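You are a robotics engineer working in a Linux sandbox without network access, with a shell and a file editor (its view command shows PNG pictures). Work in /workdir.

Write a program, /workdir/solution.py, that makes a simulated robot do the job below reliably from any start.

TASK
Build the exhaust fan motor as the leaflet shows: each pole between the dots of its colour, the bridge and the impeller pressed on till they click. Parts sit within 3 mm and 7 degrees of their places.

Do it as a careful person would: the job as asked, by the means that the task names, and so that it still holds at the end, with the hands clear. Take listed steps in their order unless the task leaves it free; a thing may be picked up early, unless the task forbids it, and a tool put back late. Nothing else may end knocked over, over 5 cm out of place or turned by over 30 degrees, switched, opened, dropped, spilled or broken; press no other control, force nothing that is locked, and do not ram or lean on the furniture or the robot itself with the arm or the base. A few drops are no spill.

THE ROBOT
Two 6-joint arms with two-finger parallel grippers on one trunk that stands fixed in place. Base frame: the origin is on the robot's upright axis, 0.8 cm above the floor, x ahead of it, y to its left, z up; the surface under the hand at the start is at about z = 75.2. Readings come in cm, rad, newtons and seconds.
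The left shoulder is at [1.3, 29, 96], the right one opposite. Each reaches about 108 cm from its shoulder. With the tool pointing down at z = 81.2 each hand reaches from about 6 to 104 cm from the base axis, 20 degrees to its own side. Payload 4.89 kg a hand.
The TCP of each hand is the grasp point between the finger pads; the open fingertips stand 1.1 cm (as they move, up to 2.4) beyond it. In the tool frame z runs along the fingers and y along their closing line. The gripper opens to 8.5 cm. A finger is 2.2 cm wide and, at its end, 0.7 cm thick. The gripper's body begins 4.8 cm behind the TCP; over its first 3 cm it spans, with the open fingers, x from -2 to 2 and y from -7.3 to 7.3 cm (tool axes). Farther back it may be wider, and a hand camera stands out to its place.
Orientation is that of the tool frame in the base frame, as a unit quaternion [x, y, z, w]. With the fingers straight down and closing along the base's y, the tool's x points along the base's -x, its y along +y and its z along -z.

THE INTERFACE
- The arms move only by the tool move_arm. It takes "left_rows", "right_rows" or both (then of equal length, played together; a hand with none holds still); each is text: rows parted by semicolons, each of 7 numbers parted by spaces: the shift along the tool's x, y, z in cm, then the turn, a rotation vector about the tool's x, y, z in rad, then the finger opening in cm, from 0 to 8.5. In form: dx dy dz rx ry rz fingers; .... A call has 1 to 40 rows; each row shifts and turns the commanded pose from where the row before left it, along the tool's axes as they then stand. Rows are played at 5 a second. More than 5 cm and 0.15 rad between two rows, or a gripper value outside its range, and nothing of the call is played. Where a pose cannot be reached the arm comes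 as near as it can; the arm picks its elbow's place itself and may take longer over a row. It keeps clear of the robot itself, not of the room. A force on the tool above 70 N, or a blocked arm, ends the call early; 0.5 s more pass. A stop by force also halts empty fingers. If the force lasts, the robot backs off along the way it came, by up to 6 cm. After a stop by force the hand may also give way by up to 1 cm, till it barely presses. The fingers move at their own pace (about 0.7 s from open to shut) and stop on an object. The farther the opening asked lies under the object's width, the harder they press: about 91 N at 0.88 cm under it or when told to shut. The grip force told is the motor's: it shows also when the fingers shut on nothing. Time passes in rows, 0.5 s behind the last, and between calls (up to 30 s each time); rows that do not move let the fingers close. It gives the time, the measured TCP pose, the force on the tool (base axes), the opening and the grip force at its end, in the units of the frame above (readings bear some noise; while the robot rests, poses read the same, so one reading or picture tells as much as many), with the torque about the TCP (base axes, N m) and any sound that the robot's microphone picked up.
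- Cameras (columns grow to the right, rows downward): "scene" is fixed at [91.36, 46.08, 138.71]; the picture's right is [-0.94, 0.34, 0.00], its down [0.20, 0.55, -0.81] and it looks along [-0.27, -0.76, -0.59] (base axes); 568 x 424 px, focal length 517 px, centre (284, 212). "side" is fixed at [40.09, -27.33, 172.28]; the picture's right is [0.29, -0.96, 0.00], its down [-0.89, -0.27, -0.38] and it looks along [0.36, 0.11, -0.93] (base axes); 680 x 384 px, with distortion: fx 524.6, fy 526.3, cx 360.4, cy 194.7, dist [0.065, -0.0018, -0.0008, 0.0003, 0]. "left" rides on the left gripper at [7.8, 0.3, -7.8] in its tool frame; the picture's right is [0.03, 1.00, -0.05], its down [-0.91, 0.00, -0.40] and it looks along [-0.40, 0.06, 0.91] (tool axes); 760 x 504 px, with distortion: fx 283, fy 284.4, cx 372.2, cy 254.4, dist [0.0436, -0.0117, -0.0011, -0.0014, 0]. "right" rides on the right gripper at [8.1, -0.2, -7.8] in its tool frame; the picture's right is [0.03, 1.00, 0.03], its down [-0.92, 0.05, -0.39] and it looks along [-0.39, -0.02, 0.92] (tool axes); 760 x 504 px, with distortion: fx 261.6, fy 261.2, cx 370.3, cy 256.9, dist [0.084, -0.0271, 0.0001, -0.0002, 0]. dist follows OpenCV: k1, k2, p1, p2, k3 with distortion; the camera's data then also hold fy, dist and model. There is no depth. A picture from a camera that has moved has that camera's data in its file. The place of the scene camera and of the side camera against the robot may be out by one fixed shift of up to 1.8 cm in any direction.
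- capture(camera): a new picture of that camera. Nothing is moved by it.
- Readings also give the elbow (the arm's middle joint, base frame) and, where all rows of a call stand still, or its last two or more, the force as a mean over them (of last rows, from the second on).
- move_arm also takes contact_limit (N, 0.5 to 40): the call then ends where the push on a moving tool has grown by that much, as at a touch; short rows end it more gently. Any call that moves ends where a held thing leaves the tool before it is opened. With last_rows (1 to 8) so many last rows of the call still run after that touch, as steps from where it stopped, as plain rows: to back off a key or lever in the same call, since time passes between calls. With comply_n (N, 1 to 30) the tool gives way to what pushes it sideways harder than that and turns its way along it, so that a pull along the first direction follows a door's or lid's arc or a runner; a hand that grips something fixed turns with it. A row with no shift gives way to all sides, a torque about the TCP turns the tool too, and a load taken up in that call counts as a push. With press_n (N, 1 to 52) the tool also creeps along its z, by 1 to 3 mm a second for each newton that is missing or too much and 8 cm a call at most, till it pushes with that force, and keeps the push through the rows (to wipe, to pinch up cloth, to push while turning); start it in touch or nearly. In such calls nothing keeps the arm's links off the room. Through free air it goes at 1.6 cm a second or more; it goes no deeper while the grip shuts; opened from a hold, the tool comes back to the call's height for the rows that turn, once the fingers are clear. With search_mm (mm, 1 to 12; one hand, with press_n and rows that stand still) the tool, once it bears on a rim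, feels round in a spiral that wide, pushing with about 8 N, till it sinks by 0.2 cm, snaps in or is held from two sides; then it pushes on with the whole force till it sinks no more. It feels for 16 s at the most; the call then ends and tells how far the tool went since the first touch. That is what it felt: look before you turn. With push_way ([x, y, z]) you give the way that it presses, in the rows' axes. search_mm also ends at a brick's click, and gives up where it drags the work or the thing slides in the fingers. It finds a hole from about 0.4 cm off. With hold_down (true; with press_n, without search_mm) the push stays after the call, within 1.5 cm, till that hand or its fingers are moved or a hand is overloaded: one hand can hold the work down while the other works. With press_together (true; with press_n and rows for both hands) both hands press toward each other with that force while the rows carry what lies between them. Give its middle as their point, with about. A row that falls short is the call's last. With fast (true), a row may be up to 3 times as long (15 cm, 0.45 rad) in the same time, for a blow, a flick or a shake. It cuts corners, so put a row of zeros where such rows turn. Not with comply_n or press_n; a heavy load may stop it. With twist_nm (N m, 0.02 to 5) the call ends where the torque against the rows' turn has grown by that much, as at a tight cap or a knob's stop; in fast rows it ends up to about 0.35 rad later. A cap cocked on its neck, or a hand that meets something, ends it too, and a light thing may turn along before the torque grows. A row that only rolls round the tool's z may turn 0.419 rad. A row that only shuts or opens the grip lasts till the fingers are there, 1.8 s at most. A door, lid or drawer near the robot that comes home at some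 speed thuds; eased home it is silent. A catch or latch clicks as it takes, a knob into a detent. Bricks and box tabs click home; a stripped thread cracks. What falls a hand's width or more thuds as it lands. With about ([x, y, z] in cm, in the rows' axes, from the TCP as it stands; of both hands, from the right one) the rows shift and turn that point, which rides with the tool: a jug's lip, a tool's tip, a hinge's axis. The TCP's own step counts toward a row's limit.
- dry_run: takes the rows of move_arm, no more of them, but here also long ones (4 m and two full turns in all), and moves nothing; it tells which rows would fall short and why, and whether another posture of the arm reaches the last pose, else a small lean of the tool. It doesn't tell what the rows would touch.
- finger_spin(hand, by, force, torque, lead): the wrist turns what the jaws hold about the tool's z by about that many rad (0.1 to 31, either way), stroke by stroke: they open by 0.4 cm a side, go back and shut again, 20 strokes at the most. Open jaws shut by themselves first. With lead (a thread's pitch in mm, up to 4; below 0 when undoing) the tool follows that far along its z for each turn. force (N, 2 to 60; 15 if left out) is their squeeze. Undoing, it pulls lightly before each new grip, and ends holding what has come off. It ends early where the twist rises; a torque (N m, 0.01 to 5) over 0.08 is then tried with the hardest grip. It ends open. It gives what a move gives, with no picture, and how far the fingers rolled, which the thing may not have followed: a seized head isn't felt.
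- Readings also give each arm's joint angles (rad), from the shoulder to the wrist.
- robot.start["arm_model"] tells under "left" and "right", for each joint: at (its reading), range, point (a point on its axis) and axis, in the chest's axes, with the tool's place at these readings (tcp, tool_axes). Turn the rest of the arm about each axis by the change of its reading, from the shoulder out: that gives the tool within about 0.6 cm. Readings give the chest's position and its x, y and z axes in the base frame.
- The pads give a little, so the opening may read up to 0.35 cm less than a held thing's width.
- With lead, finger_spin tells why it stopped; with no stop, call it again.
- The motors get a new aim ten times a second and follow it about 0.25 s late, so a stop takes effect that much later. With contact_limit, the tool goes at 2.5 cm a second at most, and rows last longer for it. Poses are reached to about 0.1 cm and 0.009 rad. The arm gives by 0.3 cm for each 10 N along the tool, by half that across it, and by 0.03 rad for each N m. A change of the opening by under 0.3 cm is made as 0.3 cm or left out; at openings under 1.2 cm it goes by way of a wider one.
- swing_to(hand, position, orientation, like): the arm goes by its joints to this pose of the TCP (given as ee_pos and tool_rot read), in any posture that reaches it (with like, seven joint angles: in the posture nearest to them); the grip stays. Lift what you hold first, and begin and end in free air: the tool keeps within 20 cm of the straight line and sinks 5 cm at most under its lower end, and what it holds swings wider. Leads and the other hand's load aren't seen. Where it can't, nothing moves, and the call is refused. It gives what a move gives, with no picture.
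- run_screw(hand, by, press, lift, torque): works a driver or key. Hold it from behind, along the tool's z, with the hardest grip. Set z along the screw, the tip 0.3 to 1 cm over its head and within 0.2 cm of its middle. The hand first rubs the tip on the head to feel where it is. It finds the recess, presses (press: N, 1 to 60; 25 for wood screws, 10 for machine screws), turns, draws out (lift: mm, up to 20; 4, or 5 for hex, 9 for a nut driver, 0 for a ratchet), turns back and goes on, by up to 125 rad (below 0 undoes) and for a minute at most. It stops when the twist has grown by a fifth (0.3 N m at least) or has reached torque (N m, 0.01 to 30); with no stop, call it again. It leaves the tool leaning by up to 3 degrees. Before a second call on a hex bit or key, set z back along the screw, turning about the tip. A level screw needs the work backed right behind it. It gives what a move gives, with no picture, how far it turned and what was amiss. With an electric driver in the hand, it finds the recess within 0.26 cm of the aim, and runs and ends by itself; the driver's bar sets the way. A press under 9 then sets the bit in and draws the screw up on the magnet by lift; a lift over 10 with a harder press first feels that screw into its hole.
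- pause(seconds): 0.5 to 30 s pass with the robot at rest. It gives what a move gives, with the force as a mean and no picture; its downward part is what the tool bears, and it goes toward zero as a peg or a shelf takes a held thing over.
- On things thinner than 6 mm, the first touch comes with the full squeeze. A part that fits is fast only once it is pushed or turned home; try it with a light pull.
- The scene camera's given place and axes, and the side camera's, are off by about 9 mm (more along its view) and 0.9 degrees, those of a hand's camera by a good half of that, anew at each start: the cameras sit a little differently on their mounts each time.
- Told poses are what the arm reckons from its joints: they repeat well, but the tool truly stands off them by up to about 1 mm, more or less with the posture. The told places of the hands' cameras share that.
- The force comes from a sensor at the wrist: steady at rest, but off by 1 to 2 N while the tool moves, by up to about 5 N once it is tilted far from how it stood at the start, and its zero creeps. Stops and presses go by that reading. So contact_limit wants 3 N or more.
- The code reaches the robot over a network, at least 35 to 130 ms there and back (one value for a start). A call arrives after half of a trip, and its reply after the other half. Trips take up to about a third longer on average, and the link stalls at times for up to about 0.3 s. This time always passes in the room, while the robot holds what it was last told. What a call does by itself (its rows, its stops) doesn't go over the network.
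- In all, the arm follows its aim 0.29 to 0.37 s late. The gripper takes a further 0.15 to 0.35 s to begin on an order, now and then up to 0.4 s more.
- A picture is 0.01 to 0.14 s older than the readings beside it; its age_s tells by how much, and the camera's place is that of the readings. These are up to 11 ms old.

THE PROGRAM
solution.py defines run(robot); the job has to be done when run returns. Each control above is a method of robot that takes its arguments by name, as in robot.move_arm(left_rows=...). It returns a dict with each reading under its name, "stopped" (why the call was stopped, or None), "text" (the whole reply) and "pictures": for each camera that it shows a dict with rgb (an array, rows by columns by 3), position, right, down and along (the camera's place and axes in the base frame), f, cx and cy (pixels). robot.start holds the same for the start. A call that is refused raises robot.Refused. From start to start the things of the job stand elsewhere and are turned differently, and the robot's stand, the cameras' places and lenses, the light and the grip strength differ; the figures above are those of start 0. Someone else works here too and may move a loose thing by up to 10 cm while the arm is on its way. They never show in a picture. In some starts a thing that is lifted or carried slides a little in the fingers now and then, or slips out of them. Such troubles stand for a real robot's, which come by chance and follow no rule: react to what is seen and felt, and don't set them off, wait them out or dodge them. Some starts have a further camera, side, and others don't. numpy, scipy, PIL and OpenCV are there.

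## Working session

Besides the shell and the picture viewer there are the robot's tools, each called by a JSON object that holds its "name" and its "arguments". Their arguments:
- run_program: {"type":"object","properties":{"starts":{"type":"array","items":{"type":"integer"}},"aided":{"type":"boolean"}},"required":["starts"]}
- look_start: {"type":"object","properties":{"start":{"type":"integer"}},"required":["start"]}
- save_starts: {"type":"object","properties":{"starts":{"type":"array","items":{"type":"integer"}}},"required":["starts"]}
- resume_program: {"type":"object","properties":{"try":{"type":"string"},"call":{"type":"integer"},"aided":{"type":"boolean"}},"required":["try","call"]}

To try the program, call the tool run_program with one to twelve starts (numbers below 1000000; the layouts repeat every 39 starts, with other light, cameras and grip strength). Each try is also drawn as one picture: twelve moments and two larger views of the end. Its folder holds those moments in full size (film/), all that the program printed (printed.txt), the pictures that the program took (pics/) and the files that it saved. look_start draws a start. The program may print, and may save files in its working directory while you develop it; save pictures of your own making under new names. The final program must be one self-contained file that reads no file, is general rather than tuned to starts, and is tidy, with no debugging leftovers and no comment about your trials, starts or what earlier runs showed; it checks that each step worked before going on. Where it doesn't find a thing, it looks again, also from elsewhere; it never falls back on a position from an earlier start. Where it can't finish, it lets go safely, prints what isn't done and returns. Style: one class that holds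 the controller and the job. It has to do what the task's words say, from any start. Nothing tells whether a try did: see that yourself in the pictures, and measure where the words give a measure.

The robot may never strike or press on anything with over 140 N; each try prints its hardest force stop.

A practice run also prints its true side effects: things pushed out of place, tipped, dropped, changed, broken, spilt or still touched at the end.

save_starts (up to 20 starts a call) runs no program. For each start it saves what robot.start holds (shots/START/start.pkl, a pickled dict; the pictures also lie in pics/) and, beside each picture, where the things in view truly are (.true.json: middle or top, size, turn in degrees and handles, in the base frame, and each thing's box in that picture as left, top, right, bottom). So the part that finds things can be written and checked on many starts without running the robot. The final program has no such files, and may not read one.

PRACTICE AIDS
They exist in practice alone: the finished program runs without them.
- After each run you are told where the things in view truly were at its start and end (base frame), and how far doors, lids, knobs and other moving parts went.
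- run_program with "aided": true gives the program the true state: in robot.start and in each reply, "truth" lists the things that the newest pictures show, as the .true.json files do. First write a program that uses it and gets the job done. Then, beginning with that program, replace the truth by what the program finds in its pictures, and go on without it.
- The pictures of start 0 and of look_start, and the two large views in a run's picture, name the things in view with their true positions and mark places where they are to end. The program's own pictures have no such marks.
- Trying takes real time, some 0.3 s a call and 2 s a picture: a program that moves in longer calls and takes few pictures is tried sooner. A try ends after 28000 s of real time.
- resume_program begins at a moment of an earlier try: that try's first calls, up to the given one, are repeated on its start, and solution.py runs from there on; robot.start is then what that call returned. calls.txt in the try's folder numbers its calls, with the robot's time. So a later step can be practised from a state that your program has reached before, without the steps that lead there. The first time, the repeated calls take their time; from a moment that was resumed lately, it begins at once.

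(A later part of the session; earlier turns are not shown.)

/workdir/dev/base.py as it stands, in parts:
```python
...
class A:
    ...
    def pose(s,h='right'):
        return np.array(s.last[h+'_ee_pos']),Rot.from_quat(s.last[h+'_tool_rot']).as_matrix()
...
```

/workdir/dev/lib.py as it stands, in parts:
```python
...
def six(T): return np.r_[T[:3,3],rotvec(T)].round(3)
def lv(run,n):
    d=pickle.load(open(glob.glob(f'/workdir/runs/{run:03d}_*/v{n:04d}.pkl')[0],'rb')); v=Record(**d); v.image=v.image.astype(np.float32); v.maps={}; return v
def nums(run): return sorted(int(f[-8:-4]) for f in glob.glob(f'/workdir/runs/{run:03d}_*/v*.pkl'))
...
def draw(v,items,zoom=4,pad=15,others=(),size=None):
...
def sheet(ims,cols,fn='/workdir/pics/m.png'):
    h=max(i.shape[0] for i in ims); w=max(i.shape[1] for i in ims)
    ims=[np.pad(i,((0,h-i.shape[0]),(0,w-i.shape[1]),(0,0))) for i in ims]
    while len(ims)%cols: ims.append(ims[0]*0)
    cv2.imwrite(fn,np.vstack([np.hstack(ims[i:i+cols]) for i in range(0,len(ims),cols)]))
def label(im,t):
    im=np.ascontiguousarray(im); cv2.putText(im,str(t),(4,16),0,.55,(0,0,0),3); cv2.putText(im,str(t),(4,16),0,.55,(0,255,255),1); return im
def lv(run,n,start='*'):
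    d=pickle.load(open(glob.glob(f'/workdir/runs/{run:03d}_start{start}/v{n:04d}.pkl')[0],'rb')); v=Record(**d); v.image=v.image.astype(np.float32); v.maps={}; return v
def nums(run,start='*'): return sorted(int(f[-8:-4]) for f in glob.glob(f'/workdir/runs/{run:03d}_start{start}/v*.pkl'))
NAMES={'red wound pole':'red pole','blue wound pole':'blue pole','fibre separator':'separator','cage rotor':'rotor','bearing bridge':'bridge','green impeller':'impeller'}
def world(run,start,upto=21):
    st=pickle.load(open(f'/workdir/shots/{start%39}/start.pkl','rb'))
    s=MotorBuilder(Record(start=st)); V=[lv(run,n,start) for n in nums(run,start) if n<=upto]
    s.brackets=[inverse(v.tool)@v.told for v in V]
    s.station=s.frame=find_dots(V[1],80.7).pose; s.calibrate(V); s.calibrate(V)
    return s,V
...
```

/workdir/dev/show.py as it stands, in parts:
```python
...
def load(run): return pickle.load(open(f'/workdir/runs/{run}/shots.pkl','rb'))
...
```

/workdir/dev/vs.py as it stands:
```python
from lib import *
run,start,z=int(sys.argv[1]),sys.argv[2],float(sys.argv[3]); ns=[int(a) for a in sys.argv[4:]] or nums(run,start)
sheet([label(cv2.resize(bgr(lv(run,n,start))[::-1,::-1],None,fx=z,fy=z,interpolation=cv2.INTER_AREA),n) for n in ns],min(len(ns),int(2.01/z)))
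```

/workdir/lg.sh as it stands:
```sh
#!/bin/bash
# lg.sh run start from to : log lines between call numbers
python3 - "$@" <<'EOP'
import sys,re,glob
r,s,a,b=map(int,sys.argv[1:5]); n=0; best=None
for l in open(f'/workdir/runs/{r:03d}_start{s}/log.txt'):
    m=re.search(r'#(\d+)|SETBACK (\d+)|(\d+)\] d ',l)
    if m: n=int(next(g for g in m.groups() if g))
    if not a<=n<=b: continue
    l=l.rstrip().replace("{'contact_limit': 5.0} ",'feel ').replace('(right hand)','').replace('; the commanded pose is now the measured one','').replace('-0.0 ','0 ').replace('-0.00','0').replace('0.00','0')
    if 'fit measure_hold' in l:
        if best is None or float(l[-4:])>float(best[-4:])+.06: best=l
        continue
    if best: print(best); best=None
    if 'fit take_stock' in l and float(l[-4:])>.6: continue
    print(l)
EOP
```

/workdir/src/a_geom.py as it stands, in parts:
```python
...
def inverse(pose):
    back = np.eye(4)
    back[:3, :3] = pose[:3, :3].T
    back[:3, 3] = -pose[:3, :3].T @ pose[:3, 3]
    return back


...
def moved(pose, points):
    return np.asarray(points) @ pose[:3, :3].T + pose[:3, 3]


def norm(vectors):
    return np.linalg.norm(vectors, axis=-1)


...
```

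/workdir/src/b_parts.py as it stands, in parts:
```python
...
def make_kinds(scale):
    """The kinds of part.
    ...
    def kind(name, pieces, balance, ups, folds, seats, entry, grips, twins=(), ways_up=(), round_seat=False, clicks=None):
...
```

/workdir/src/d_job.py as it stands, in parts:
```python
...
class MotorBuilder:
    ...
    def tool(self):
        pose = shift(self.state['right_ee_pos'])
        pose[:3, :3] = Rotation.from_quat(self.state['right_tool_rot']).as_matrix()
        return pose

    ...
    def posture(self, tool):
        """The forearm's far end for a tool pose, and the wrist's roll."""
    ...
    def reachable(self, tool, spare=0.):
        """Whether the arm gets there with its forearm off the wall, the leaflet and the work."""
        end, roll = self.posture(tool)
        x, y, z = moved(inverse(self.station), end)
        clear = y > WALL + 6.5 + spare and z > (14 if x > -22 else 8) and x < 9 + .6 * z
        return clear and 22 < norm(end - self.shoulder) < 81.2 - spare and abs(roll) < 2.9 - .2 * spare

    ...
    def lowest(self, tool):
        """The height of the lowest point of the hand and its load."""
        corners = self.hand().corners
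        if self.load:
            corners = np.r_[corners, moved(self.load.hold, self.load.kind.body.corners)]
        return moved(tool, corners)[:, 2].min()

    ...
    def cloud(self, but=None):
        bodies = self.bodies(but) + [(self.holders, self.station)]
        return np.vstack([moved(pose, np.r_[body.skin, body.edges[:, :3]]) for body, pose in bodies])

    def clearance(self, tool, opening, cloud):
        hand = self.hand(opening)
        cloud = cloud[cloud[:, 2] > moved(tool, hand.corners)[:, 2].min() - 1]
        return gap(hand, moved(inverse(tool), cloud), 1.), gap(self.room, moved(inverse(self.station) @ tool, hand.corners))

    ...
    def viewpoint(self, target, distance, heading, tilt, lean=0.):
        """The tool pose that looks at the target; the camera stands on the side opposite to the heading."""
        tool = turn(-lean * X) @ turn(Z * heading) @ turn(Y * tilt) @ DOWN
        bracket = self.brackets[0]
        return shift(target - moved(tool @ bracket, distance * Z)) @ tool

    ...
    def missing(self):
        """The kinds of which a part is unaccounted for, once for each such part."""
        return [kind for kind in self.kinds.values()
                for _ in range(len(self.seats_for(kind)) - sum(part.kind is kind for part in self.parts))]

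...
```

```bash
cd /workdir && ./lg.sh 8 2 160 400 | cut -c1-200 | grep -v "fit line_up\|fit take " ; cd dev && python3 vs.py 8 2 0.66 43 48 64 129 134 136
```

```text
  #160 t380.3 feel at [84.48, -36.43, 84.19] off 0 F [0.0, 0.6, 1.1] g 0.4 70.2 ["stopped in row 14 : CONTACT"]
   err -0.08 -0.02 0.03 / -0.3 0.4 -0.1
   fit check_seated separator [163] d -0.03 0.04 -0.01 / 0.5 -0.2 -0.6 share 1.00
  seated 3 -0.11 -0.01 0.03 / 0.3 0.1 -0.6
== take separator #167 from 11.71 16.92 0.02 / -0.2 -0.5 -4.6 seat 2 c1.7 w0.40 o1.6 tip[-0. -0.  4.] t8/8 r0.1/-0.2
  #170 t401.6 feel at [93.18, -13.17, 82.84] off 0.11 F [-0.5, -0.1, 0.4] g 1.63 0.0 []
  held 0.4 69.5
   fit measure_hold separator [174] d 0.05 0 0.02 / 0.3 0.2 0.7 share 0.96
  #176 t413.4 feel at [78.85, -31.92, 84.05] off 0 F [-0.1, 0.1, 0.8] g 0.4 69.5 ["stopped in row 14 : CONTACT"]
   err 0.03 -0.01 0.05 / 0 -0.4 -0.2
   fit check_seated separator [179] d -0.03 0 -0.01 / 0.2 -0.2 -0.1 share 1.00
  seated 2 0.01 0.01 0.04 / 1.0 0.3 179.8
== take separator #183 from -20.81 4.03 0.18 / 123.2 -7.4 123.7 seat None c8.8 w0.40 o1.6 tip[0.  0.  3.9] t36/54 r-0.0/-0.2
  #186 t447.5 feel at [65.33, -29.88, 78.88] off 0.14 F [-3.2, 0.3, 0.4] g 1.56 0.0 []
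  held 0.4 69.9
   fit measure_hold separator [190] d 0.01 0.09 0.07 / 0.5 -0.2 0.1 share 0.97
  #192 t461.3 feel at [66.35, -28.65, 78.14] off 0 F [1.8, 0.5, -1.3] g 0.4 69.5 ["stopped in row 10 : CONTACT"]
   err 0.02 0.10 0.14 / 0.0 -0.5 -0.4
== take separator #198 from -18.98 3.82 4.03 / 175.4 38.3 0.3 seat 0 c1.5 w0.40 o1.6 tip[0.  0.  1.1] t1/0 r-0.6/-0.1
  #201 t480.1 feel at [64.56, -29.71, 81.95] off 0.06 F [-0.3, -0.2, -0.2] g 1.56 0.0 []
  held 0.4 69.2
   fit measure_hold separator [205] d 0.09 0.04 -0.01 / 0.9 -0.2 0.5 share 0.88
  #207 t492.4 feel at [88.41, -30.73, 84.04] off 0 F [0.2, 0.3, 1.2] g 0.4 69.2 ["stopped in row 14 : CONTACT"]
   err 0.01 -0.01 0.07 / 0 0.2 -0.0
   fit check_seated separator [210] d -0.04 0 0 / -0.1 0.2 -0.5 share 1.00
  seated 0 -0.07 0 4.93 / 179.9 0.8 0.6
== take rotor #214 from -12.97 -16.22 -0.90 / -0.1 -0.4 -6.3 seat 0 c1.4 w1.00 o2.2 tip[-0.2  0.3  5.2] t8/8 r0.8/-0.2
  #217 t511.8 feel at [72.38, -48.39, 83.24] off 0.14 F [-0.9, 0.1, 0.9] g 2.2 0.1 []
  held 1.01 73.6
   fit measure_hold rotor [221] d -0.14 -0.07 0.08 / -0.5 0.5 -0.2 share 0.74
  #223 t526.2 feel at [83.09, -31.49, 84.69] off 0 F [-0.5, 0.3, -1.9] g 1.01 73.8 ["stopped in row 20 : CONTACT"]
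   err -0.04 0.03 0.04 / -0.5 0 -0.3
   fit check_seated rotor [226] d -0.02 0.02 -0.06 / 0.4 0.1 0.0 share 0.83
  seated 0 -0.10 -0.04 -0.03 / -0.1 0.0 59.7
== take bridge #230 from 13.57 -2.00 0.80 / 0.0 -0.2 0.0 seat 0 c5.8 w2.50 o3.7 tip[0.4 0.  0.8] t8/8 r-0.2/-0.2
  #233 t543.1 feel at [97.66, -31.78, 80.48] off 0.12 F [-0.8, 0.1, 0.2] g 3.69 0.1 []
  held 2.49 60.4
   fit measure_hold bridge [237] d 0.01 0 -0.03 / 0 -0.1 -0.2 share 0.87
  #239 t557.4 feel at [83.93, -31.38, 86.52] off 0 F [-0.9, 0.1, 1.2] g 2.49 60.0 ["stopped in row 30 : CONTACT"]
   err -0.01 -0.05 0.15 / 0.1 0.2 0.2
  #240 t559.3 {'press_n': 10} at [83.94, -31.37, 86.49] off 0 F [0.0, 0.5, 9.5] g 2.49 59.9 []
   err 0.02 -0.05 0.12 / 0.0 0.0 0.2
  #241 t561.2 {'press_n': 18} at [83.94, -31.36, 86.48] off 0 F [-1.0, 0.5, 16.5] g 2.49 60.2 []
   err 0.02 -0.04 0.11 / 0.0 0.0 0.2
  #242 t563.2 {'press_n': 26} at [83.93, -31.34, 86.37] off 0 F [-4.4, 0.6, 24.6] g 2.49 59.8 ['heard: snap']
  #244 t568.2 {} at [83.95, -31.4, 90.5] off 1.37 F [-0.6, -0.3, -0.2] g 3.0 0.1 []
   fit check_seated bridge [245] d -0.01 -0.02 -0.01 / 0.1 -0.5 0.1 share 0.94
  seated 0 -0.01 -0.02 -0.01 / 0.1 -0.5 0.3
  #246 t573.2 {} at [93.31, -45.29, 82.95] off 1.47 F [0.0, 0.7, 1.0] g 6.99 0.0 []
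  #248 t577.3 {} at [93.54, -46.93, 83.38] off 1.54 F [0.1, 1.0, 1.0] g 6.99 0.1 []
== take impeller #249 from 6.69 -17.80 0.08 / 0 0.1 36.0 seat 0 c2.4 w3.40 o4.6 tip[-0.  -0.1  1.6] t16/16 r1.2/-0.2
  #250 t580.2 {} at [92.42, -47.71, 81.21] off 1.55 F [0.0, 0.9, 0.7] g 4.6 0.0 []
  #252 t582.2 feel at [92.45, -47.77, 80.25] off 0 F [-0.1, 1.0, 1.9] g 4.6 0.1 ["stopped in row 7 : CONTACT"]
  held 3.4 44.0
   fit measure_hold impeller [256] d -0.11 0.05 -0.03 / 0.1 0.1 1.7 share 0.75
  #258 t596.4 feel at [83.29, -31.34, 89.07] off 0 F [-1.3, 0.4, 1.3] g 3.4 43.9 ["stopped in row 16 : CONTACT"]
   err 0.04 0 0.20 / -0.1 0.2 -0.2
  #259 t598.4 {'press_n': 10} at [83.29, -31.34, 89.05] off 0 F [-2.0, 0.0, 9.8] g 3.4 44.0 []
   err 0.04 0 0.18 / -0.1 0.2 -0.2
  #260 t600.3 {'press_n': 18} at [83.3, -31.35, 89.04] off 0 F [-3.7, 0.1, 17.1] g 3.4 44.4 []
   err 0.02 -0.01 0.17 / -0.3 0.4 -0.2
  #261 t602.3 {'press_n': 26} at [83.31, -31.35, 89.03] off 0 F [-5.2, -0.3, 26.1] g 3.4 43.7 []
   err 0.01 -0.03 0.16 / -0.5 0.5 -0.2
  #262 t604.2 {'press_n': 33} at [83.31, -31.34, 89.02] off 0 F [-5.7, -0.2, 33.0] g 3.4 44.5 []
  #264 t608.9 {} at [83.32, -31.23, 92.75] off 1.77 F [-1.0, 0.4, 0.0] g 3.88 0.0 []
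   fit check_seated impeller [265] d 0.02 0.07 0.01 / 0.8 -0.7 0.2 share 0.87
  seated 0 -0.04 -0.01 0.17 / 0.0 0.1 120.1
  #266 t611.8 {} at [83.89, -31.36, 92.69] off 1.80 F [-0.3, 0.3, -0.2] g 0.0 59.1 []
  #267 t614.4 feel at [83.94, -31.34, 90.71] off 0 F [-0.3, 0.2, 1.0] g 0.0 63.7 ["stopped in row 10 : CONTACT"]
  #268 t616.3 {'press_n': 20} at [84.03, -31.35, 90.66] off 0 F [-2.6, -0.2, 20.3] g 0.0 63.3 []
  #269 t618.3 {'press_n': 35} at [84.02, -31.35, 90.64] off 0 F [-4.1, -0.3, 34.8] g 0.0 63.8 []
  #270 t620.2 {'press_n': 45} at [84.0, -31.37, 90.53] off 0 F [-5.9, -0.4, 44.8] g 0.0 64.2 ['heard: snap']
  #271 t622.1 {} at [83.92, -31.35, 93.07] off 2.46 F [0.2, 0.5, -0.7] g 0.0 59.3 []
  #272 t624.9 {} at [63.13, -25.75, 100.4] off 2.30 F [0.0, -0.1, -0.1] g 0.0 58.7 []
```

View /workdir/pics/m.png

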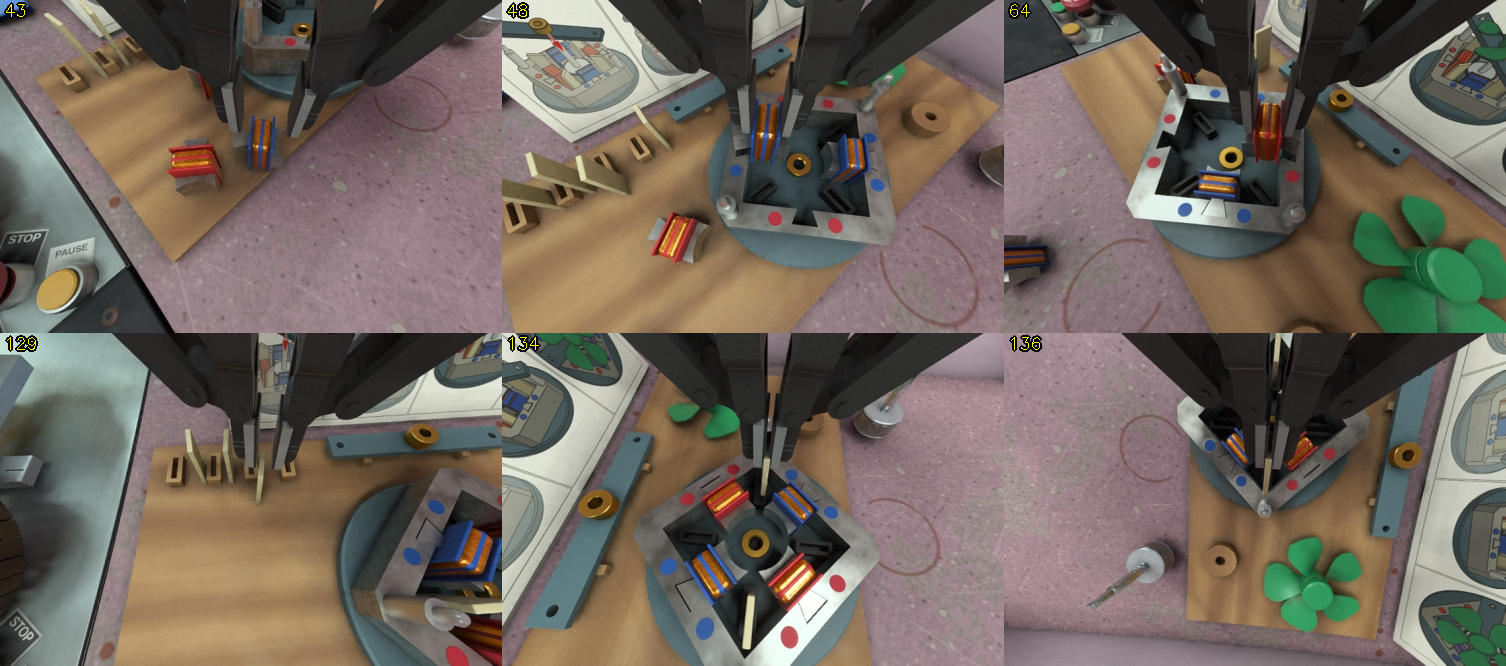

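```bash
cd /workdir/dev && cat > t12.py <<'E'
from lib import *
run=int(sys.argv[1])
for start in sys.argv[2:]:
    print('start',start); first=True
    for n in nums(run,start):
        d=pickle.load(open(f'/workdir/runs/{run:03d}_start{start}/v{n:04d}.pkl','rb'))
        for p in d['parts']:
            if p['load']:
                if first: kinds=make_kinds(d['me']['scale']); first=False
                k=kinds[p['kind']]; P=d['tool']@p['hold']
                c=k.body.corners; c=moved(P,(c.min(0)+c.max(0))/2)
                ts=[t for t in d['truth'] or [] if NAMES.get(t['name'])==p['kind']]
                if not ts: print(n,p['kind'],'no truth'); continue
                t=min(ts,key=lambda t:norm(np.array(t['centre'])-c))
                print(n,p['kind'],'true-model (base)',(np.array(t['centre'])-c).round(2),'size',t['size'],'tilt %.0f'%np.degrees(np.arccos(-d['tool'][2,2])),{a:b for a,b in t.items() if a not in('name','centre','size','box','yaw','top')})
E
python3 t12.py 8 2 23 31 | cut -c1-170
```

```text
start 2
32 blue pole true-model (base) [-0.16 -0.14 -0.02] size [3.5, 3.0, 4.0] tilt 1 {'tilt': 1, 'foot_top_z': [81.0, 85.1]}
48 blue pole true-model (base) [0.03 0.17 0.04] size [3.5, 3.0, 4.0] tilt 1 {'tilt': 2, 'foot_top_z': [81.0, 85.1]}
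64 red pole true-model (base) [0.02 0.01 0.06] size [3.5, 3.0, 4.0] tilt 1 {'tilt': 2, 'foot_top_z': [81.0, 85.1]}
80 red pole true-model (base) [-0.18  0.11  0.04] size [3.5, 3.0, 4.0] tilt 1 {'tilt': 2, 'foot_top_z': [81.1, 85.3]}
102 blue pole true-model (base) [ 0.08  0.17 -0.01] size [3.5, 3.0, 4.0] tilt 0 {'tilt': 1, 'foot_top_z': [81.0, 85.1]}
118 separator true-model (base) [ 0.01  0.05 -0.09] size [2.2, 0.4, 5.0] tilt 7 {'tilt': 1, 'foot_top_z': [79.9, 84.9]}
134 separator true-model (base) [-0.23  0.02 -0.03] size [2.2, 0.4, 5.0] tilt 1 {'tilt': 1, 'foot_top_z': [80.0, 85.0]}
136 separator true-model (base) [-0.1   0.6   2.06] size [2.2, 0.4, 5.0] tilt 32 {'tilt': 32, 'foot_top_z': [81.9, 87.3]}
158 separator true-model (base) [-0.01 -0.01 -0.03] size [2.2, 0.4, 5.0] tilt 8 {'tilt': 0, 'foot_top_z': [79.9, 84.9]}
174 separator true-model (base) [-0.01  0.01 -0.1 ] size [2.2, 0.4, 5.0] tilt 8 {'tilt': 0, 'foot_top_z': [79.8, 84.8]}
190 separator true-model (base) [ 0.02 -0.15  0.03] size [2.2, 0.4, 5.0] tilt 55 {'tilt': 180, 'foot_top_z': [77.4, 82.4]}
205 separator true-model (base) [0.01 0.02 0.05] size [2.2, 0.4, 5.0] tilt 1 {'tilt': 180, 'foot_top_z': [80.1, 85.1]}
221 rotor true-model (base) [-0.01 -0.15  0.01] size [4.4, 4.4, 9.8] tilt 8 {'tilt': 0, 'foot_top_z': [80.3, 90.1]}
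237 bridge true-model (base) [-0.03 -0.02 -0.06] size [17.6, 2.6, 1.6] tilt 7 {'tilt': 0, 'foot_top_z': [87.9, 89.5]}
256 impeller true-model (base) [ 0.16 -0.38 -0.01] size [11.7, 12.0, 3.0] tilt 16 {'tilt': 0, 'foot_top_z': [87.7, 90.8]}
start 23
32 blue pole true-model (base) [-0.26 -0.09 -0.27] size [3.6, 3.1, 4.1] tilt 0 {'tilt': 0, 'foot_top_z': [80.5, 84.6]}
52 blue pole true-model (base) [ 0.08  0.24 -0.08] size [3.6, 3.1, 4.1] tilt 1 {'tilt': 0, 'foot_top_z': [80.6, 84.8]}
68 red pole true-model (base) [ 0.13 -0.23 -0.09] size [3.6, 3.1, 4.1] tilt 1 {'tilt': 1, 'foot_top_z': [80.5, 84.7]}
84 red pole true-model (base) [-0.26  0.29 -0.08] size [3.6, 3.1, 4.1] tilt 0 {'tilt': 1, 'foot_top_z': [80.5, 84.7]}
118 separator true-model (base) [-0.08  0.07 -0.1 ] size [2.3, 0.4, 5.2] tilt 8 {'tilt': 1, 'foot_top_z': [79.5, 84.7]}
134 separator true-model (base) [-0.03  0.07 -0.1 ] size [2.3, 0.4, 5.2] tilt 0 {'tilt': 0, 'foot_top_z': [79.4, 84.6]}
150 separator true-model (base) [-0.05  0.1  -0.06] size [2.3, 0.4, 5.2] tilt 8 {'tilt': 0, 'foot_top_z': [79.5, 84.7]}
166 separator true-model (base) [-0.03 -0.02 -0.11] size [2.3, 0.4, 5.2] tilt 0 {'tilt': 0, 'foot_top_z': [79.5, 84.7]}
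182 rotor true-model (base) [-0.12  0.1   0.11] size [4.5, 4.5, 10.1] tilt 52 {'tilt': 2, 'foot_top_z': [79.8, 90.1]}
187 rotor true-model (base) [-0.03  0.08  0.02] size [4.5, 4.5, 10.1] tilt 53 {'tilt': 1, 'foot_top_z': [79.8, 89.9]}
203 bridge true-model (base) [-0.06  0.11 -0.06] size [18.2, 2.7, 1.7] tilt 0 {'tilt': 0, 'foot_top_z': [87.7, 89.4]}
231 impeller true-model (base) [-0.01 -0.24 -0.06] size [12.0, 12.4, 3.1] tilt 22 {'tilt': 0, 'foot_top_z': [87.5, 90.8]}
start 31
32 red pole true-model (base) [-0.04 -0.12  0.06] size [3.6, 3.1, 4.1] tilt 1 {'tilt': 1, 'foot_top_z': [81.1, 85.3]}
34 red pole true-model (base) [-0.49 -0.63  2.58] size [3.6, 3.1, 4.1] tilt 45 {'tilt': 45, 'foot_top_z': [83.1, 88.2]}
36 red pole true-model (base) [-0.61 -0.57  1.29] size [3.6, 3.1, 4.1] tilt 1 {'tilt': 1, 'foot_top_z': [82.3, 86.5]}
41 red pole true-model (base) [-0.58 -0.66  1.37] size [3.6, 3.1, 4.1] tilt 1 {'tilt': 1, 'foot_top_z': [82.3, 86.4]}
47 red pole true-model (base) [-0.55 -0.64  1.36] size [3.6, 3.1, 4.1] tilt 1 {'tilt': 1, 'foot_top_z': [81.9, 86.1]}
53 red pole true-model (base) [-0.58 -0.65  1.39] size [3.6, 3.1, 4.1] tilt 2 {'tilt': 1, 'foot_top_z': [81.9, 86.1]}
73 red pole true-model (base) [ 0.17 -0.22  0.09] size [3.6, 3.1, 4.1] tilt 1 {'tilt': 1, 'foot_top_z': [81.0, 85.1]}
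89 blue pole true-model (base) [ 0.2   0.28 -0.26] size [3.6, 3.1, 4.1] tilt 1 {'tilt': 1, 'foot_top_z': [80.6, 84.7]}
94 blue pole true-model (base) [ 0.05  0.17 -0.21] size [3.6, 3.1, 4.1] tilt 0 {'tilt': 2, 'foot_top_z': [80.6, 84.9]}
96 blue pole true-model (base) [0.02 0.25 0.2 ] size [3.6, 3.1, 4.1] tilt 1 {'tilt': 2, 'foot_top_z': [81.1, 85.3]}
112 blue pole true-model (base) [-0.29 -0.15  0.06] size [3.6, 3.1, 4.1] tilt 0 {'tilt': 2, 'foot_top_z': [81.0, 85.2]}
152 red pole true-model (base) [-0.13  0.2  -0.  ] size [3.6, 3.1, 4.1] tilt 45 {'tilt': 1, 'foot_top_z': [81.1, 85.2]}
```

```bash
cd /workdir && ./lg.sh 8 23 20 400 | cut -c1-200 | grep -v "fit line_up\|fit take \|fit check\|held\|off 0.[0-9]* F.*\[\]" 
```

```text
== take blue pole #25 from -6.01 19.59 0 / 0.4 -0.4 -90.7 seat 2 c1.0 w1.86 o3.1 tip[0.  0.  3.4] t0/0 r0.2/0.7
   fit measure_hold blue pole [32] d 0.04 0.02 -0.02 / 1.3 -0.1 -0.2 share 0.76
  #34 t98.2 feel at [70.1, -42.42, 83.42] off 0 F [-0.4, -0.7, 0.6] g 1.83 36.4 ["stopped in row 20 : CONTACT"]
   err 0.05 0.04 0.25 / 0.2 -0.2 -0.1
  seated 2 0.08 0.04 0.02 / 0.8 -0.1 -0.1
== take blue pole #45 from 1.86 14.35 -0.04 / 0.1 -0.4 73.0 seat 0 c1.1 w1.86 o3.1 tip[ 0.  -0.   3.4] t0/0 r0.4/0.7
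   fit measure_hold blue pole [52] d 0.01 -0.01 0.07 / -0.4 0.1 -0.4 share 0.75
  #54 t133.7 feel at [75.8, -37.32, 83.2] off 0 F [0.8, -0.7, 1.0] g 1.83 36.4 ["stopped in row 21 : CONTACT"]
   err 0.03 0.02 0.05 / -0.2 -0.2 -0.3
  seated 0 -0.03 0.02 0.02 / -0.5 0.3 0.2
== take red pole #61 from -6.91 14.16 -0.03 / 0.1 0.3 -148.7 seat 3 c1.2 w1.86 o3.1 tip[ 0.  -0.   3.4] t0/0 r1.2/-0.9
   fit measure_hold red pole [68] d 0.07 0.16 0.03 / 2.4 0.1 0.0 share 0.69
  #70 t166.8 feel at [75.51, -42.74, 83.21] off 0 F [-0.2, -0.1, 1.0] g 1.83 37.0 ["stopped in row 20 : CONTACT"]
   err -0.04 0.04 0.08 / 0.1 0.6 0.6
  seated 3 -0.04 -0.02 0.06 / 0.5 -0.8 1.0
== take red pole #77 from 1.92 23.22 -0.03 / 0.2 -0.5 10.5 seat 1 c1.4 w1.86 o3.1 tip[-0.  -0.4  3.4] t0/0 r1.6/-0.8
   fit measure_hold red pole [84] d 0.06 -0.13 0.02 / -0.8 -1.6 -0.9 share 0.45
  #86 t199.6 feel at [70.72, -36.53, 83.06] off 0 F [1.4, -0.5, -1.0] g 1.83 36.6 ["stopped in row 20 : CONTACT"]
   err -0.06 -0.08 0.08 / 0.2 0 -0.2
  seated 1 0.03 -0.01 0.06 / -0.3 0.2 0.7
== take separator #93 from 11.45 21.75 -0.02 / 0 -0.3 -11.0 seat 1 c2.0 w0.41 o1.6 tip[-0.8 -0.   3.6] t0/0 r0.4/1.6
!! SETBACK 99 the separator slipped out of the fingers
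   find separator in 3: 11.64 21.75 -0.03 / -0.2 -0.7 -11.2 merit 0.82 1s
== take separator #111 from 11.59 21.77 0 / 0 -0.1 -11.5 seat 1 c2.8 w0.41 o1.6 tip[-0.9 -0.   4.5] t8/8 r0.4/1.6
   fit measure_hold separator [118] d -0.02 -0.07 -0.01 / -1.1 0.2 0.8 share 0.92
  #120 t324.6 feel at [73.37, -33.8, 84.08] off 0 F [-0.6, 0.2, 0.3] g 0.39 56.3 ["stopped in row 14 : CONTACT"]
   err 0.03 -0.04 -0.03 / -0.1 0 0.1
  seated 1 0 0.18 -0.04 / 0.1 0.4 179.2
== take separator #127 from 12.63 19.24 0.01 / 0.3 -0.5 -0.2 seat 3 c1.0 w0.41 o1.6 tip[0.  0.  4.1] t0/1 r0.2/1.4
   fit measure_hold separator [134] d 0.01 -0.05 0.04 / -0.5 0.6 -0.1 share 0.97
  #136 t381.0 feel at [72.58, -44.69, 83.86] off 0 F [0.3, -0.1, 1.4] g 0.39 56.7 ["stopped in row 14 : CONTACT"]
   err -0.06 0.06 0.04 / 0.1 0.0 -0.1
  seated 3 -0.08 0.02 0.02 / -0.1 -0.1 -0.3
== take separator #143 from 12.66 15.44 -0.03 / -0.7 0.7 179.1 seat 0 c4.3 w0.41 o1.0 tip[-0.9  0.   4.5] t8/8 r0.1/-0.1
   fit measure_hold separator [150] d 0.02 0.01 -0.01 / 0 0.1 -0.5 share 1.00
  #152 t438.9 feel at [79.12, -40.4, 84.15] off 0 F [0.0, 0.7, 1.1] g 0.39 56.8 ["stopped in row 14 : CONTACT"]
   err -0.07 0.04 -0.04 / 0.1 0.2 0.1
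  seated 0 0.04 -0.06 -0.06 / 0.1 -0.7 -179.4
== take separator #159 from 11.18 13.65 0.02 / -0.5 0.0 169.9 seat 2 c1.4 w0.41 o1.6 tip[-0.  -0.   4.1] t0/0 r0.3/-0.1
   fit measure_hold separator [166] d -0.02 0.03 0.01 / 0.2 -0.3 -0.3 share 0.96
  #168 t467.7 feel at [68.12, -39.41, 83.82] off 0 F [0.1, 1.0, 0.9] g 0.39 56.9 ["stopped in row 14 : CONTACT"]
   err 0.01 -0.02 0.03 / 0.2 -0.1 -0.0
  seated 2 0.02 -0.03 0.02 / 0.3 0.1 0.2
   fit take_stock rotor [173, 175] d -0.17 -0.10 0.06 / -1.1 2.0 0 share 0.60
== take rotor #175 from -11.34 -13.96 1.12 / -20.4 -86.6 -21.0 seat 0 c3.2 w1.03 o2.2 tip[-0.6  0.   5.6] t36/52 r0.1/-0.3
   fit measure_hold rotor [182] d 0.09 0 0.09 / -0.3 -0.9 0.0 share 0.57
  #184 t507.4 feel at [74.04, -39.31, 84.75] off 0 F [-0.3, -0.7, -1.5] g 1.01 60.3 ["stopped in row 13 : CONTACT"]
   err -0.06 0.01 0.94 / 0.0 0.0 -0.1
   fit measure_hold rotor [187] d 0.06 0.03 0.07 / 0.1 -0.6 0.0 share 0.60
  #189 t516.2 feel at [74.08, -39.29, 83.74] off 0 F [0.0, -0.6, -1.5] g 1.01 60.6 ["stopped in row 20 : CONTACT"]
   err 0.02 0.01 0 / 0.1 -0.3 -0.1
  seated 0 0 0.09 -0.05 / 0.2 -0.2 29.8
== take bridge #196 from 14.03 -2.08 0.81 / 0.1 0.0 -180.0 seat 0 c1.2 w2.68 o3.9 tip[-0.   0.  -0.1] t0/0 r1.5/1.5
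   fit measure_hold bridge [203] d 0.01 0 0.03 / -0.1 0.2 0.1 share 0.88
  #205 t549.0 feel at [72.94, -39.7, 85.2] off 0 F [-0.7, -0.5, 1.2] g 2.69 51.1 ["stopped in row 30 : CONTACT"]
   err 0.03 -0.02 0.12 / 0 0.1 0.1
  #206 t550.9 {'press_n': 10} at [72.95, -39.7, 85.19] off 0 F [-0.2, -2.3, 8.0] g 2.69 50.8 []
   err 0.02 -0.02 0.11 / 0 0.1 -0.1
  #207 t552.8 {'press_n': 18} at [72.96, -39.7, 85.18] off 0 F [-2.3, -2.3, 17.1] g 2.69 50.7 []
   err 0.01 -0.02 0.10 / 0.1 0.2 -0.1
  #208 t554.7 {'press_n': 26} at [72.99, -39.7, 85.18] off 0 F [-4.3, -2.2, 23.3] g 2.69 50.9 []
   err -0.02 -0.02 0.10 / 0.1 0.2 -0.1
  #209 t556.5 {'press_n': 33} at [73.01, -39.73, 85.21] off 0 F [-6.8, -2.0, 31.5] g 2.69 50.8 []
  #211 t561.1 {} at [72.97, -39.62, 89.13] off 1.58 F [-1.3, 0.6, -0.1] g 3.2 0.1 []
  seated 0 0.07 0.01 0.12 / 0 0.1 -179.9
  #213 t565.6 {} at [72.99, -39.81, 88.37] off 1.48 F [-0.3, 0.5, 0.6] g 4.52 0.0 []
  #214 t568.3 feel at [73.03, -39.8, 85.94] off 0 F [-1.2, 0.7, 1.1] g 4.52 0.1 ["stopped in row 10 : CONTACT"]
  #215 t570.1 {'press_n': 20} at [73.04, -39.76, 85.89] off 0 F [-3.8, 0.3, 19.3] g 4.6 3.2 []
  #216 t572.6 {'press_n': 35} at [73.12, -39.79, 85.98] off 0 F [-7.8, 1.3, 37.2] g 3.63 6.2 []
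  #217 t574.5 {'press_n': 45} at [73.06, -39.81, 85.7] off 0 F [-9.0, -0.2, 44.9] g 4.64 12.9 ['heard: snap']
== take impeller #224 from 6.88 -18.38 0.03 / 0 0 36.0 seat 0 c2.7 w3.51 o4.7 tip[-0.1 -0.1  1.7] t22/22 r1.2/-0.1
   fit measure_hold impeller [231] d 0.04 0.01 0 / 0.0 -0.1 -0.1 share 0.74
  #233 t608.4 feel at [72.32, -39.84, 88.87] off 0 F [-0.5, 0.8, 1.0] g 3.47 59.2 ["stopped in row 18 : CONTACT"]
   err -0.04 -0.02 0.18 / -0.2 -0.2 -0.0
  #234 t610.3 {'press_n': 10} at [72.34, -39.82, 88.86] off 0 F [-1.6, 0.8, 8.5] g 3.47 59.0 []
   err -0.05 -0.05 0.17 / -0.3 0 0.1
  #235 t612.2 {'press_n': 18} at [72.35, -39.8, 88.84] off 0 F [-2.4, 0.2, 18.4] g 3.47 58.5 []
   err -0.06 -0.08 0.15 / -0.5 0.3 0.1
  #236 t614.0 {'press_n': 26} at [72.33, -39.81, 88.84] off 0 F [-1.1, 1.4, 24.5] g 3.47 59.0 []
   err -0.06 -0.07 0.15 / -0.7 0.4 0.0
  #237 t615.9 {'press_n': 33} at [72.33, -39.81, 88.83] off 0 F [-2.2, 1.5, 32.2] g 3.47 58.9 []
  #239 t620.5 {} at [72.4, -39.86, 92.7] off 1.63 F [-0.9, 0.2, -0.7] g 3.98 0.0 []
  seated 0 0.08 0.02 0.18 / 0.1 0.1 120.1
  #241 t623.5 {} at [73.12, -39.93, 92.69] off 1.68 F [-1.1, 0.5, 1.2] g 0.0 48.9 []
  #242 t626.1 feel at [73.11, -39.87, 90.58] off 0 F [-1.3, 0.2, 2.2] g 0.0 48.7 ["stopped in row 9 : CONTACT"]
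  #243 t628.0 {'press_n': 20} at [73.16, -39.9, 90.55] off 0 F [-1.5, 1.4, 19.5] g 0.0 50.9 []
  #244 t629.8 {'press_n': 35} at [73.15, -39.87, 90.53] off 0 F [-3.7, 1.1, 33.7] g 0.0 51.0 []
  #245 t631.7 {'press_n': 45} at [73.18, -39.87, 90.53] off 0 F [-5.5, 1.0, 44.1] g 0.0 50.5 []
  #246 t633.6 {'press_n': 52} at [73.14, -39.89, 90.41] off 0 F [-8.9, 2.6, 53.0] g 0.0 50.5 ['heard: snap']
  #247 t635.5 {} at [73.15, -39.91, 92.88] off 2.53 F [-0.5, 0.2, -0.1] g 0.0 48.8 []
  #248 t638.2 {} at [53.88, -30.11, 99.95] off 2.26 F [-0.6, 1.2, 0.3] g 0.0 49.4 []
```

```bash
cd /workdir/dev && cat > t13.py <<'E'
from lib import *
ims=[]
for start,n in ((31,32),(2,48),(2,64),(23,84),(23,32),(31,89)):
    v=lv(8,n,start); p=[p for p in v.parts if p['load']][0]; k=make_kinds(v.me['scale'])[p['kind']]
    F=[f for f in pickle.load(open(f'/workdir/runs/008_start{start}/fits.pkl','rb')) if f[0]=='measure_hold' and f[2]==[n]]
    print(start,n,'hold',six(p['hold']).round(2))
    for f in F: print('   ',six(inverse(v.tool@p['hold'])@f[4]).round(2),round(f[5],2))
    ims.append(label(draw(v,[(k.body,F[0][4])],zoom=4.4,pad=12)[::-1,::-1],f'{start} {n}'))
sheet(ims,3)
E
python3 t13.py
```

```text
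31 32 hold [-0.08 -0.1   5.73 -2.21  2.22 -0.02]
    [-0.07  0.13  0.01  0.05  0.03 -0.  ] 0.39
    [-0.06 -0.46 -1.02 -0.46  0.02 -0.02] 0.37
    [ 0.04  0.12 -1.65 -0.31 -0.   -0.02] 0.33
    [ 0.09  3.7  -0.64  0.77 -0.01  0.01] 0.51
    [-0.05  0.15 -0.37 -0.03  0.01 -0.03] 0.47
2 48 hold [-0.05  0.13  5.69  2.21  2.22  0.01]
    [-0.1  -0.01  0.03  0.01  0.03 -0.  ] 0.4
    [-0.04  0.04  0.58 -0.08  0.    0.02] 0.57
    [-0.03 -0.45 -0.83  0.19 -0.   -0.01] 0.39
    [ 0.   -1.13 -0.31 -0.56  0.    0.01] 0.32
    [-0.07  0.76 -0.22  0.61  0.02  0.02] 0.47
2 64 hold [-0.02 -0.24  5.64 -2.22  2.22  0.  ]
    [-0.06  0.09  0.07  0.03  0.01 -0.01] 0.5
    [-0.06  0.02  0.45  0.07  0.01 -0.02] 0.54
    [-0.04  0.36 -0.31  0.03  0.01  0.01] 0.46
    [ 0.01  0.61 -0.75  0.03  0.    0.02] 0.51
    [ 0.   -0.46  1.2   0.06  0.01 -0.  ] 0.47
23 84 hold [ 0.39 -0.13  5.56 -2.22 -2.22  0.01]
    [ 0.06 -0.13  0.02 -0.02 -0.03 -0.02] 0.45
    [-0.02 -1.51 -0.22 -0.74  0.02 -0.01] 0.45
    [-0.01 -0.93  0.08 -0.63  0.01 -0.  ] 0.31
    [ 0.03 -0.98  0.53 -0.24 -0.02 -0.01] 0.38
    [ 0.03 -0.65  0.46 -0.65 -0.01 -0.  ] 0.37
23 32 hold [-0.05  0.05  5.71 -2.22  2.22 -0.01]
    [ 0.04  0.02 -0.02  0.02 -0.   -0.  ] 0.76
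    [ 0.03  0.13 -0.11  0.07  0.   -0.  ] 0.75
    [ 0.03  0.1  -0.5  -0.02 -0.   -0.  ] 0.62
    [ 0.04  0.    0.18  0.08 -0.   -0.  ] 0.64
    [ 0.03 -0.56 -0.41 -0.17 -0.    0.  ] 0.59
31 89 hold [ 0.07 -0.08  5.63  2.23  2.21  0.01]
    [ 0.11 -0.02 -0.03  0.01 -0.    0.  ] 0.63
    [ 0.05 -0.34 -0.98 -0.34  0.   -0.02] 0.54
    [-0.02 -2.8  -0.27 -0.74  0.02  0.03] 0.46
    [ 0.04 -0.49 -0.64 -0.17  0.01 -0.02] 0.66
    [ 0.03 -1.4  -1.14 -0.63  0.01 -0.01] 0.55
```

View /workdir/pics/m.png

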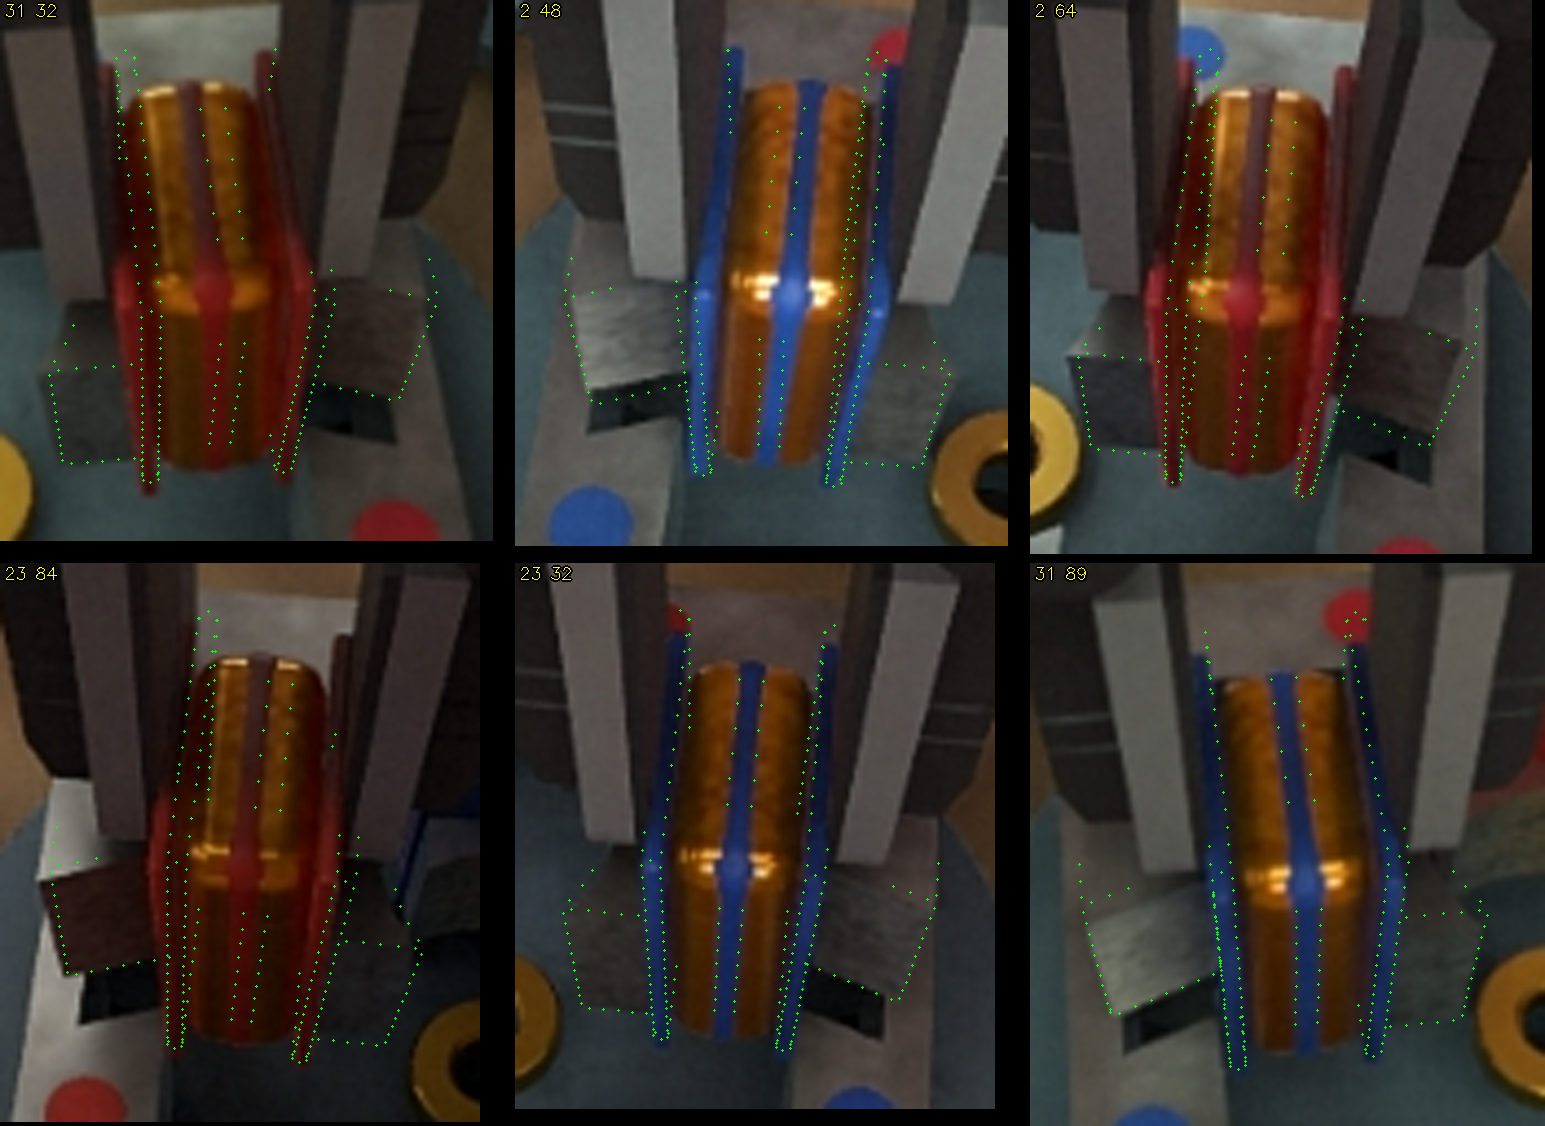

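```bash
cd /workdir/dev && cat > t14.py <<'E'
from lib import *
s,V=world(8,31)
n=nums(8,31)[-1]; v=lv(8,n,31)
s.parts=[Record(**{**p,'kind':s.kinds[p['kind']]}) for p in v.parts]
print([(p.kind.name,p.seat,moved(inverse(s.station),p.pose[:3,3]).round(1)) for p in s.parts if p.seat is None],[k.name for k in s.missing()],s.station[:3,3])
s.opening=7; cloud=s.cloud()
for p in s.parts:
  if p.kind.name=='separator':
    t=moved(p.pose,p.kind.balance)
    for h in(-.8,.8):
        tool=s.viewpoint(t,14.4,h,0); print(moved(inverse(s.station),t).round(1),h,s.reachable(tool,1.),round(norm(s.posture(tool)[0]-s.shoulder),1),round(s.lowest(tool)-s.station[2,3],1),np.round(s.clearance(tool,7,cloud),1))
E
python3 t14.py; cd ..; ./lg.sh 8 31 150 200 | cut -c1-150 | tail -15; cat src/z_e1.py
```

```text
[('impeller', None, array([  6.9, -18.3,   0. ])), ('bridge', None, array([14. , -2.1,  0.8])), ('separator', None, array([12.7, 13.4, -0. ])), ('separator', None, array([10.6, 17.7,  0. ])), ('separator', None, array([14.3, 24.4,  0. ])), ('separator', None, array([12.6, 15.4, -0.1])), ('rotor', None, array([-11.5, -14.7,   1.2]))] [] [ 63.432 -36.245  76.489]
[12.7 13.4  2.5] -0.8 True 63.5 5.7 [1. 3.]
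[12.7 13.4  2.5] 0.8 True 63.7 5.7 [0.6 3. ]
[10.6 17.7  2.6] -0.8 True 62.6 5.7 [1. 3.]
[10.6 17.7  2.6] 0.8 True 63.0 5.7 [0.7 3. ]
[14.3 24.4  2.6] -0.8 True 68.2 5.7 [1.  1.6]
[14.3 24.4  2.6] 0.8 True 68.8 5.7 [ 1.  -0.1]
[12.6 15.4  2.5] -0.8 True 63.8 5.7 [0.9 3. ]
[12.6 15.4  2.5] 0.8 True 64.1 5.7 [0.5 3. ]
!! SETBACK 167 there is no free place to look from
!! SETBACK 171 there is no free place to look from
!! SETBACK 175 there is no free place to look from
  #178 t634.4 {} at [73.98, -10.97, 85.75] off 0.22 F [1.0, 1.1, 0.9] g 7.04 0.0 []
!! SETBACK 179 there is no free place to look from
  #180 t636.0 {} at [73.99, -10.97, 85.76] off 0.21 F [1.1, 0.7, 0.7] g 7.04 0.0 []
!! SETBACK 183 there is no free place to look from
  #185 t672.6 {} at [72.81, -9.78, 91.52] off 0.23 F [0.5, 1.1, 0.8] g 7.04 0.1 []
!! SETBACK 187 there is no free place to look from
  #189 t707.6 {} at [72.8, -9.75, 91.5] off 0.25 F [0.5, 0.6, 0.4] g 7.04 0.0 []
  #190 t739.3 {} at [73.92, -10.97, 85.75] off 0.27 F [1.0, 0.6, 0.8] g 7.04 0.1 []
!! SETBACK 191 there is no free place to look from
  #192 t740.9 {} at [73.92, -10.97, 85.77] off 0.26 F [0.8, 0.5, 0.9] g 7.04 0.1 []
  #193 t742.6 {} at [72.77, -9.81, 91.48] off 0.30 F [0.5, 0.1, 0.7] g 7.04 0.0 []
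  #194 t746.7 {} at [43.07, -28.86, 102.34] off 0.24 F [0.0, -0.3, 0.8] g 7.04 0.1 []
def run(robot):
    print([k for k in robot.start])
    if 'arm_model' not in robot.start:
        robot.start['arm_model']={'right':{'point':[[1.3,-29,0]]}}; robot.start['chest position']=[0,0,96]
    s=Dev(robot); s.opening=0.99883
    s.snap()
    T=s.aim.copy(); T[:3,3]=[80.14,-15.02,83.46]
    s.feel(T,.5); s.snap()
    s.fingers(.425); print(s.state['text']); s.snap()
    s.fingers(0); print(s.state['text']); s.snap()
```

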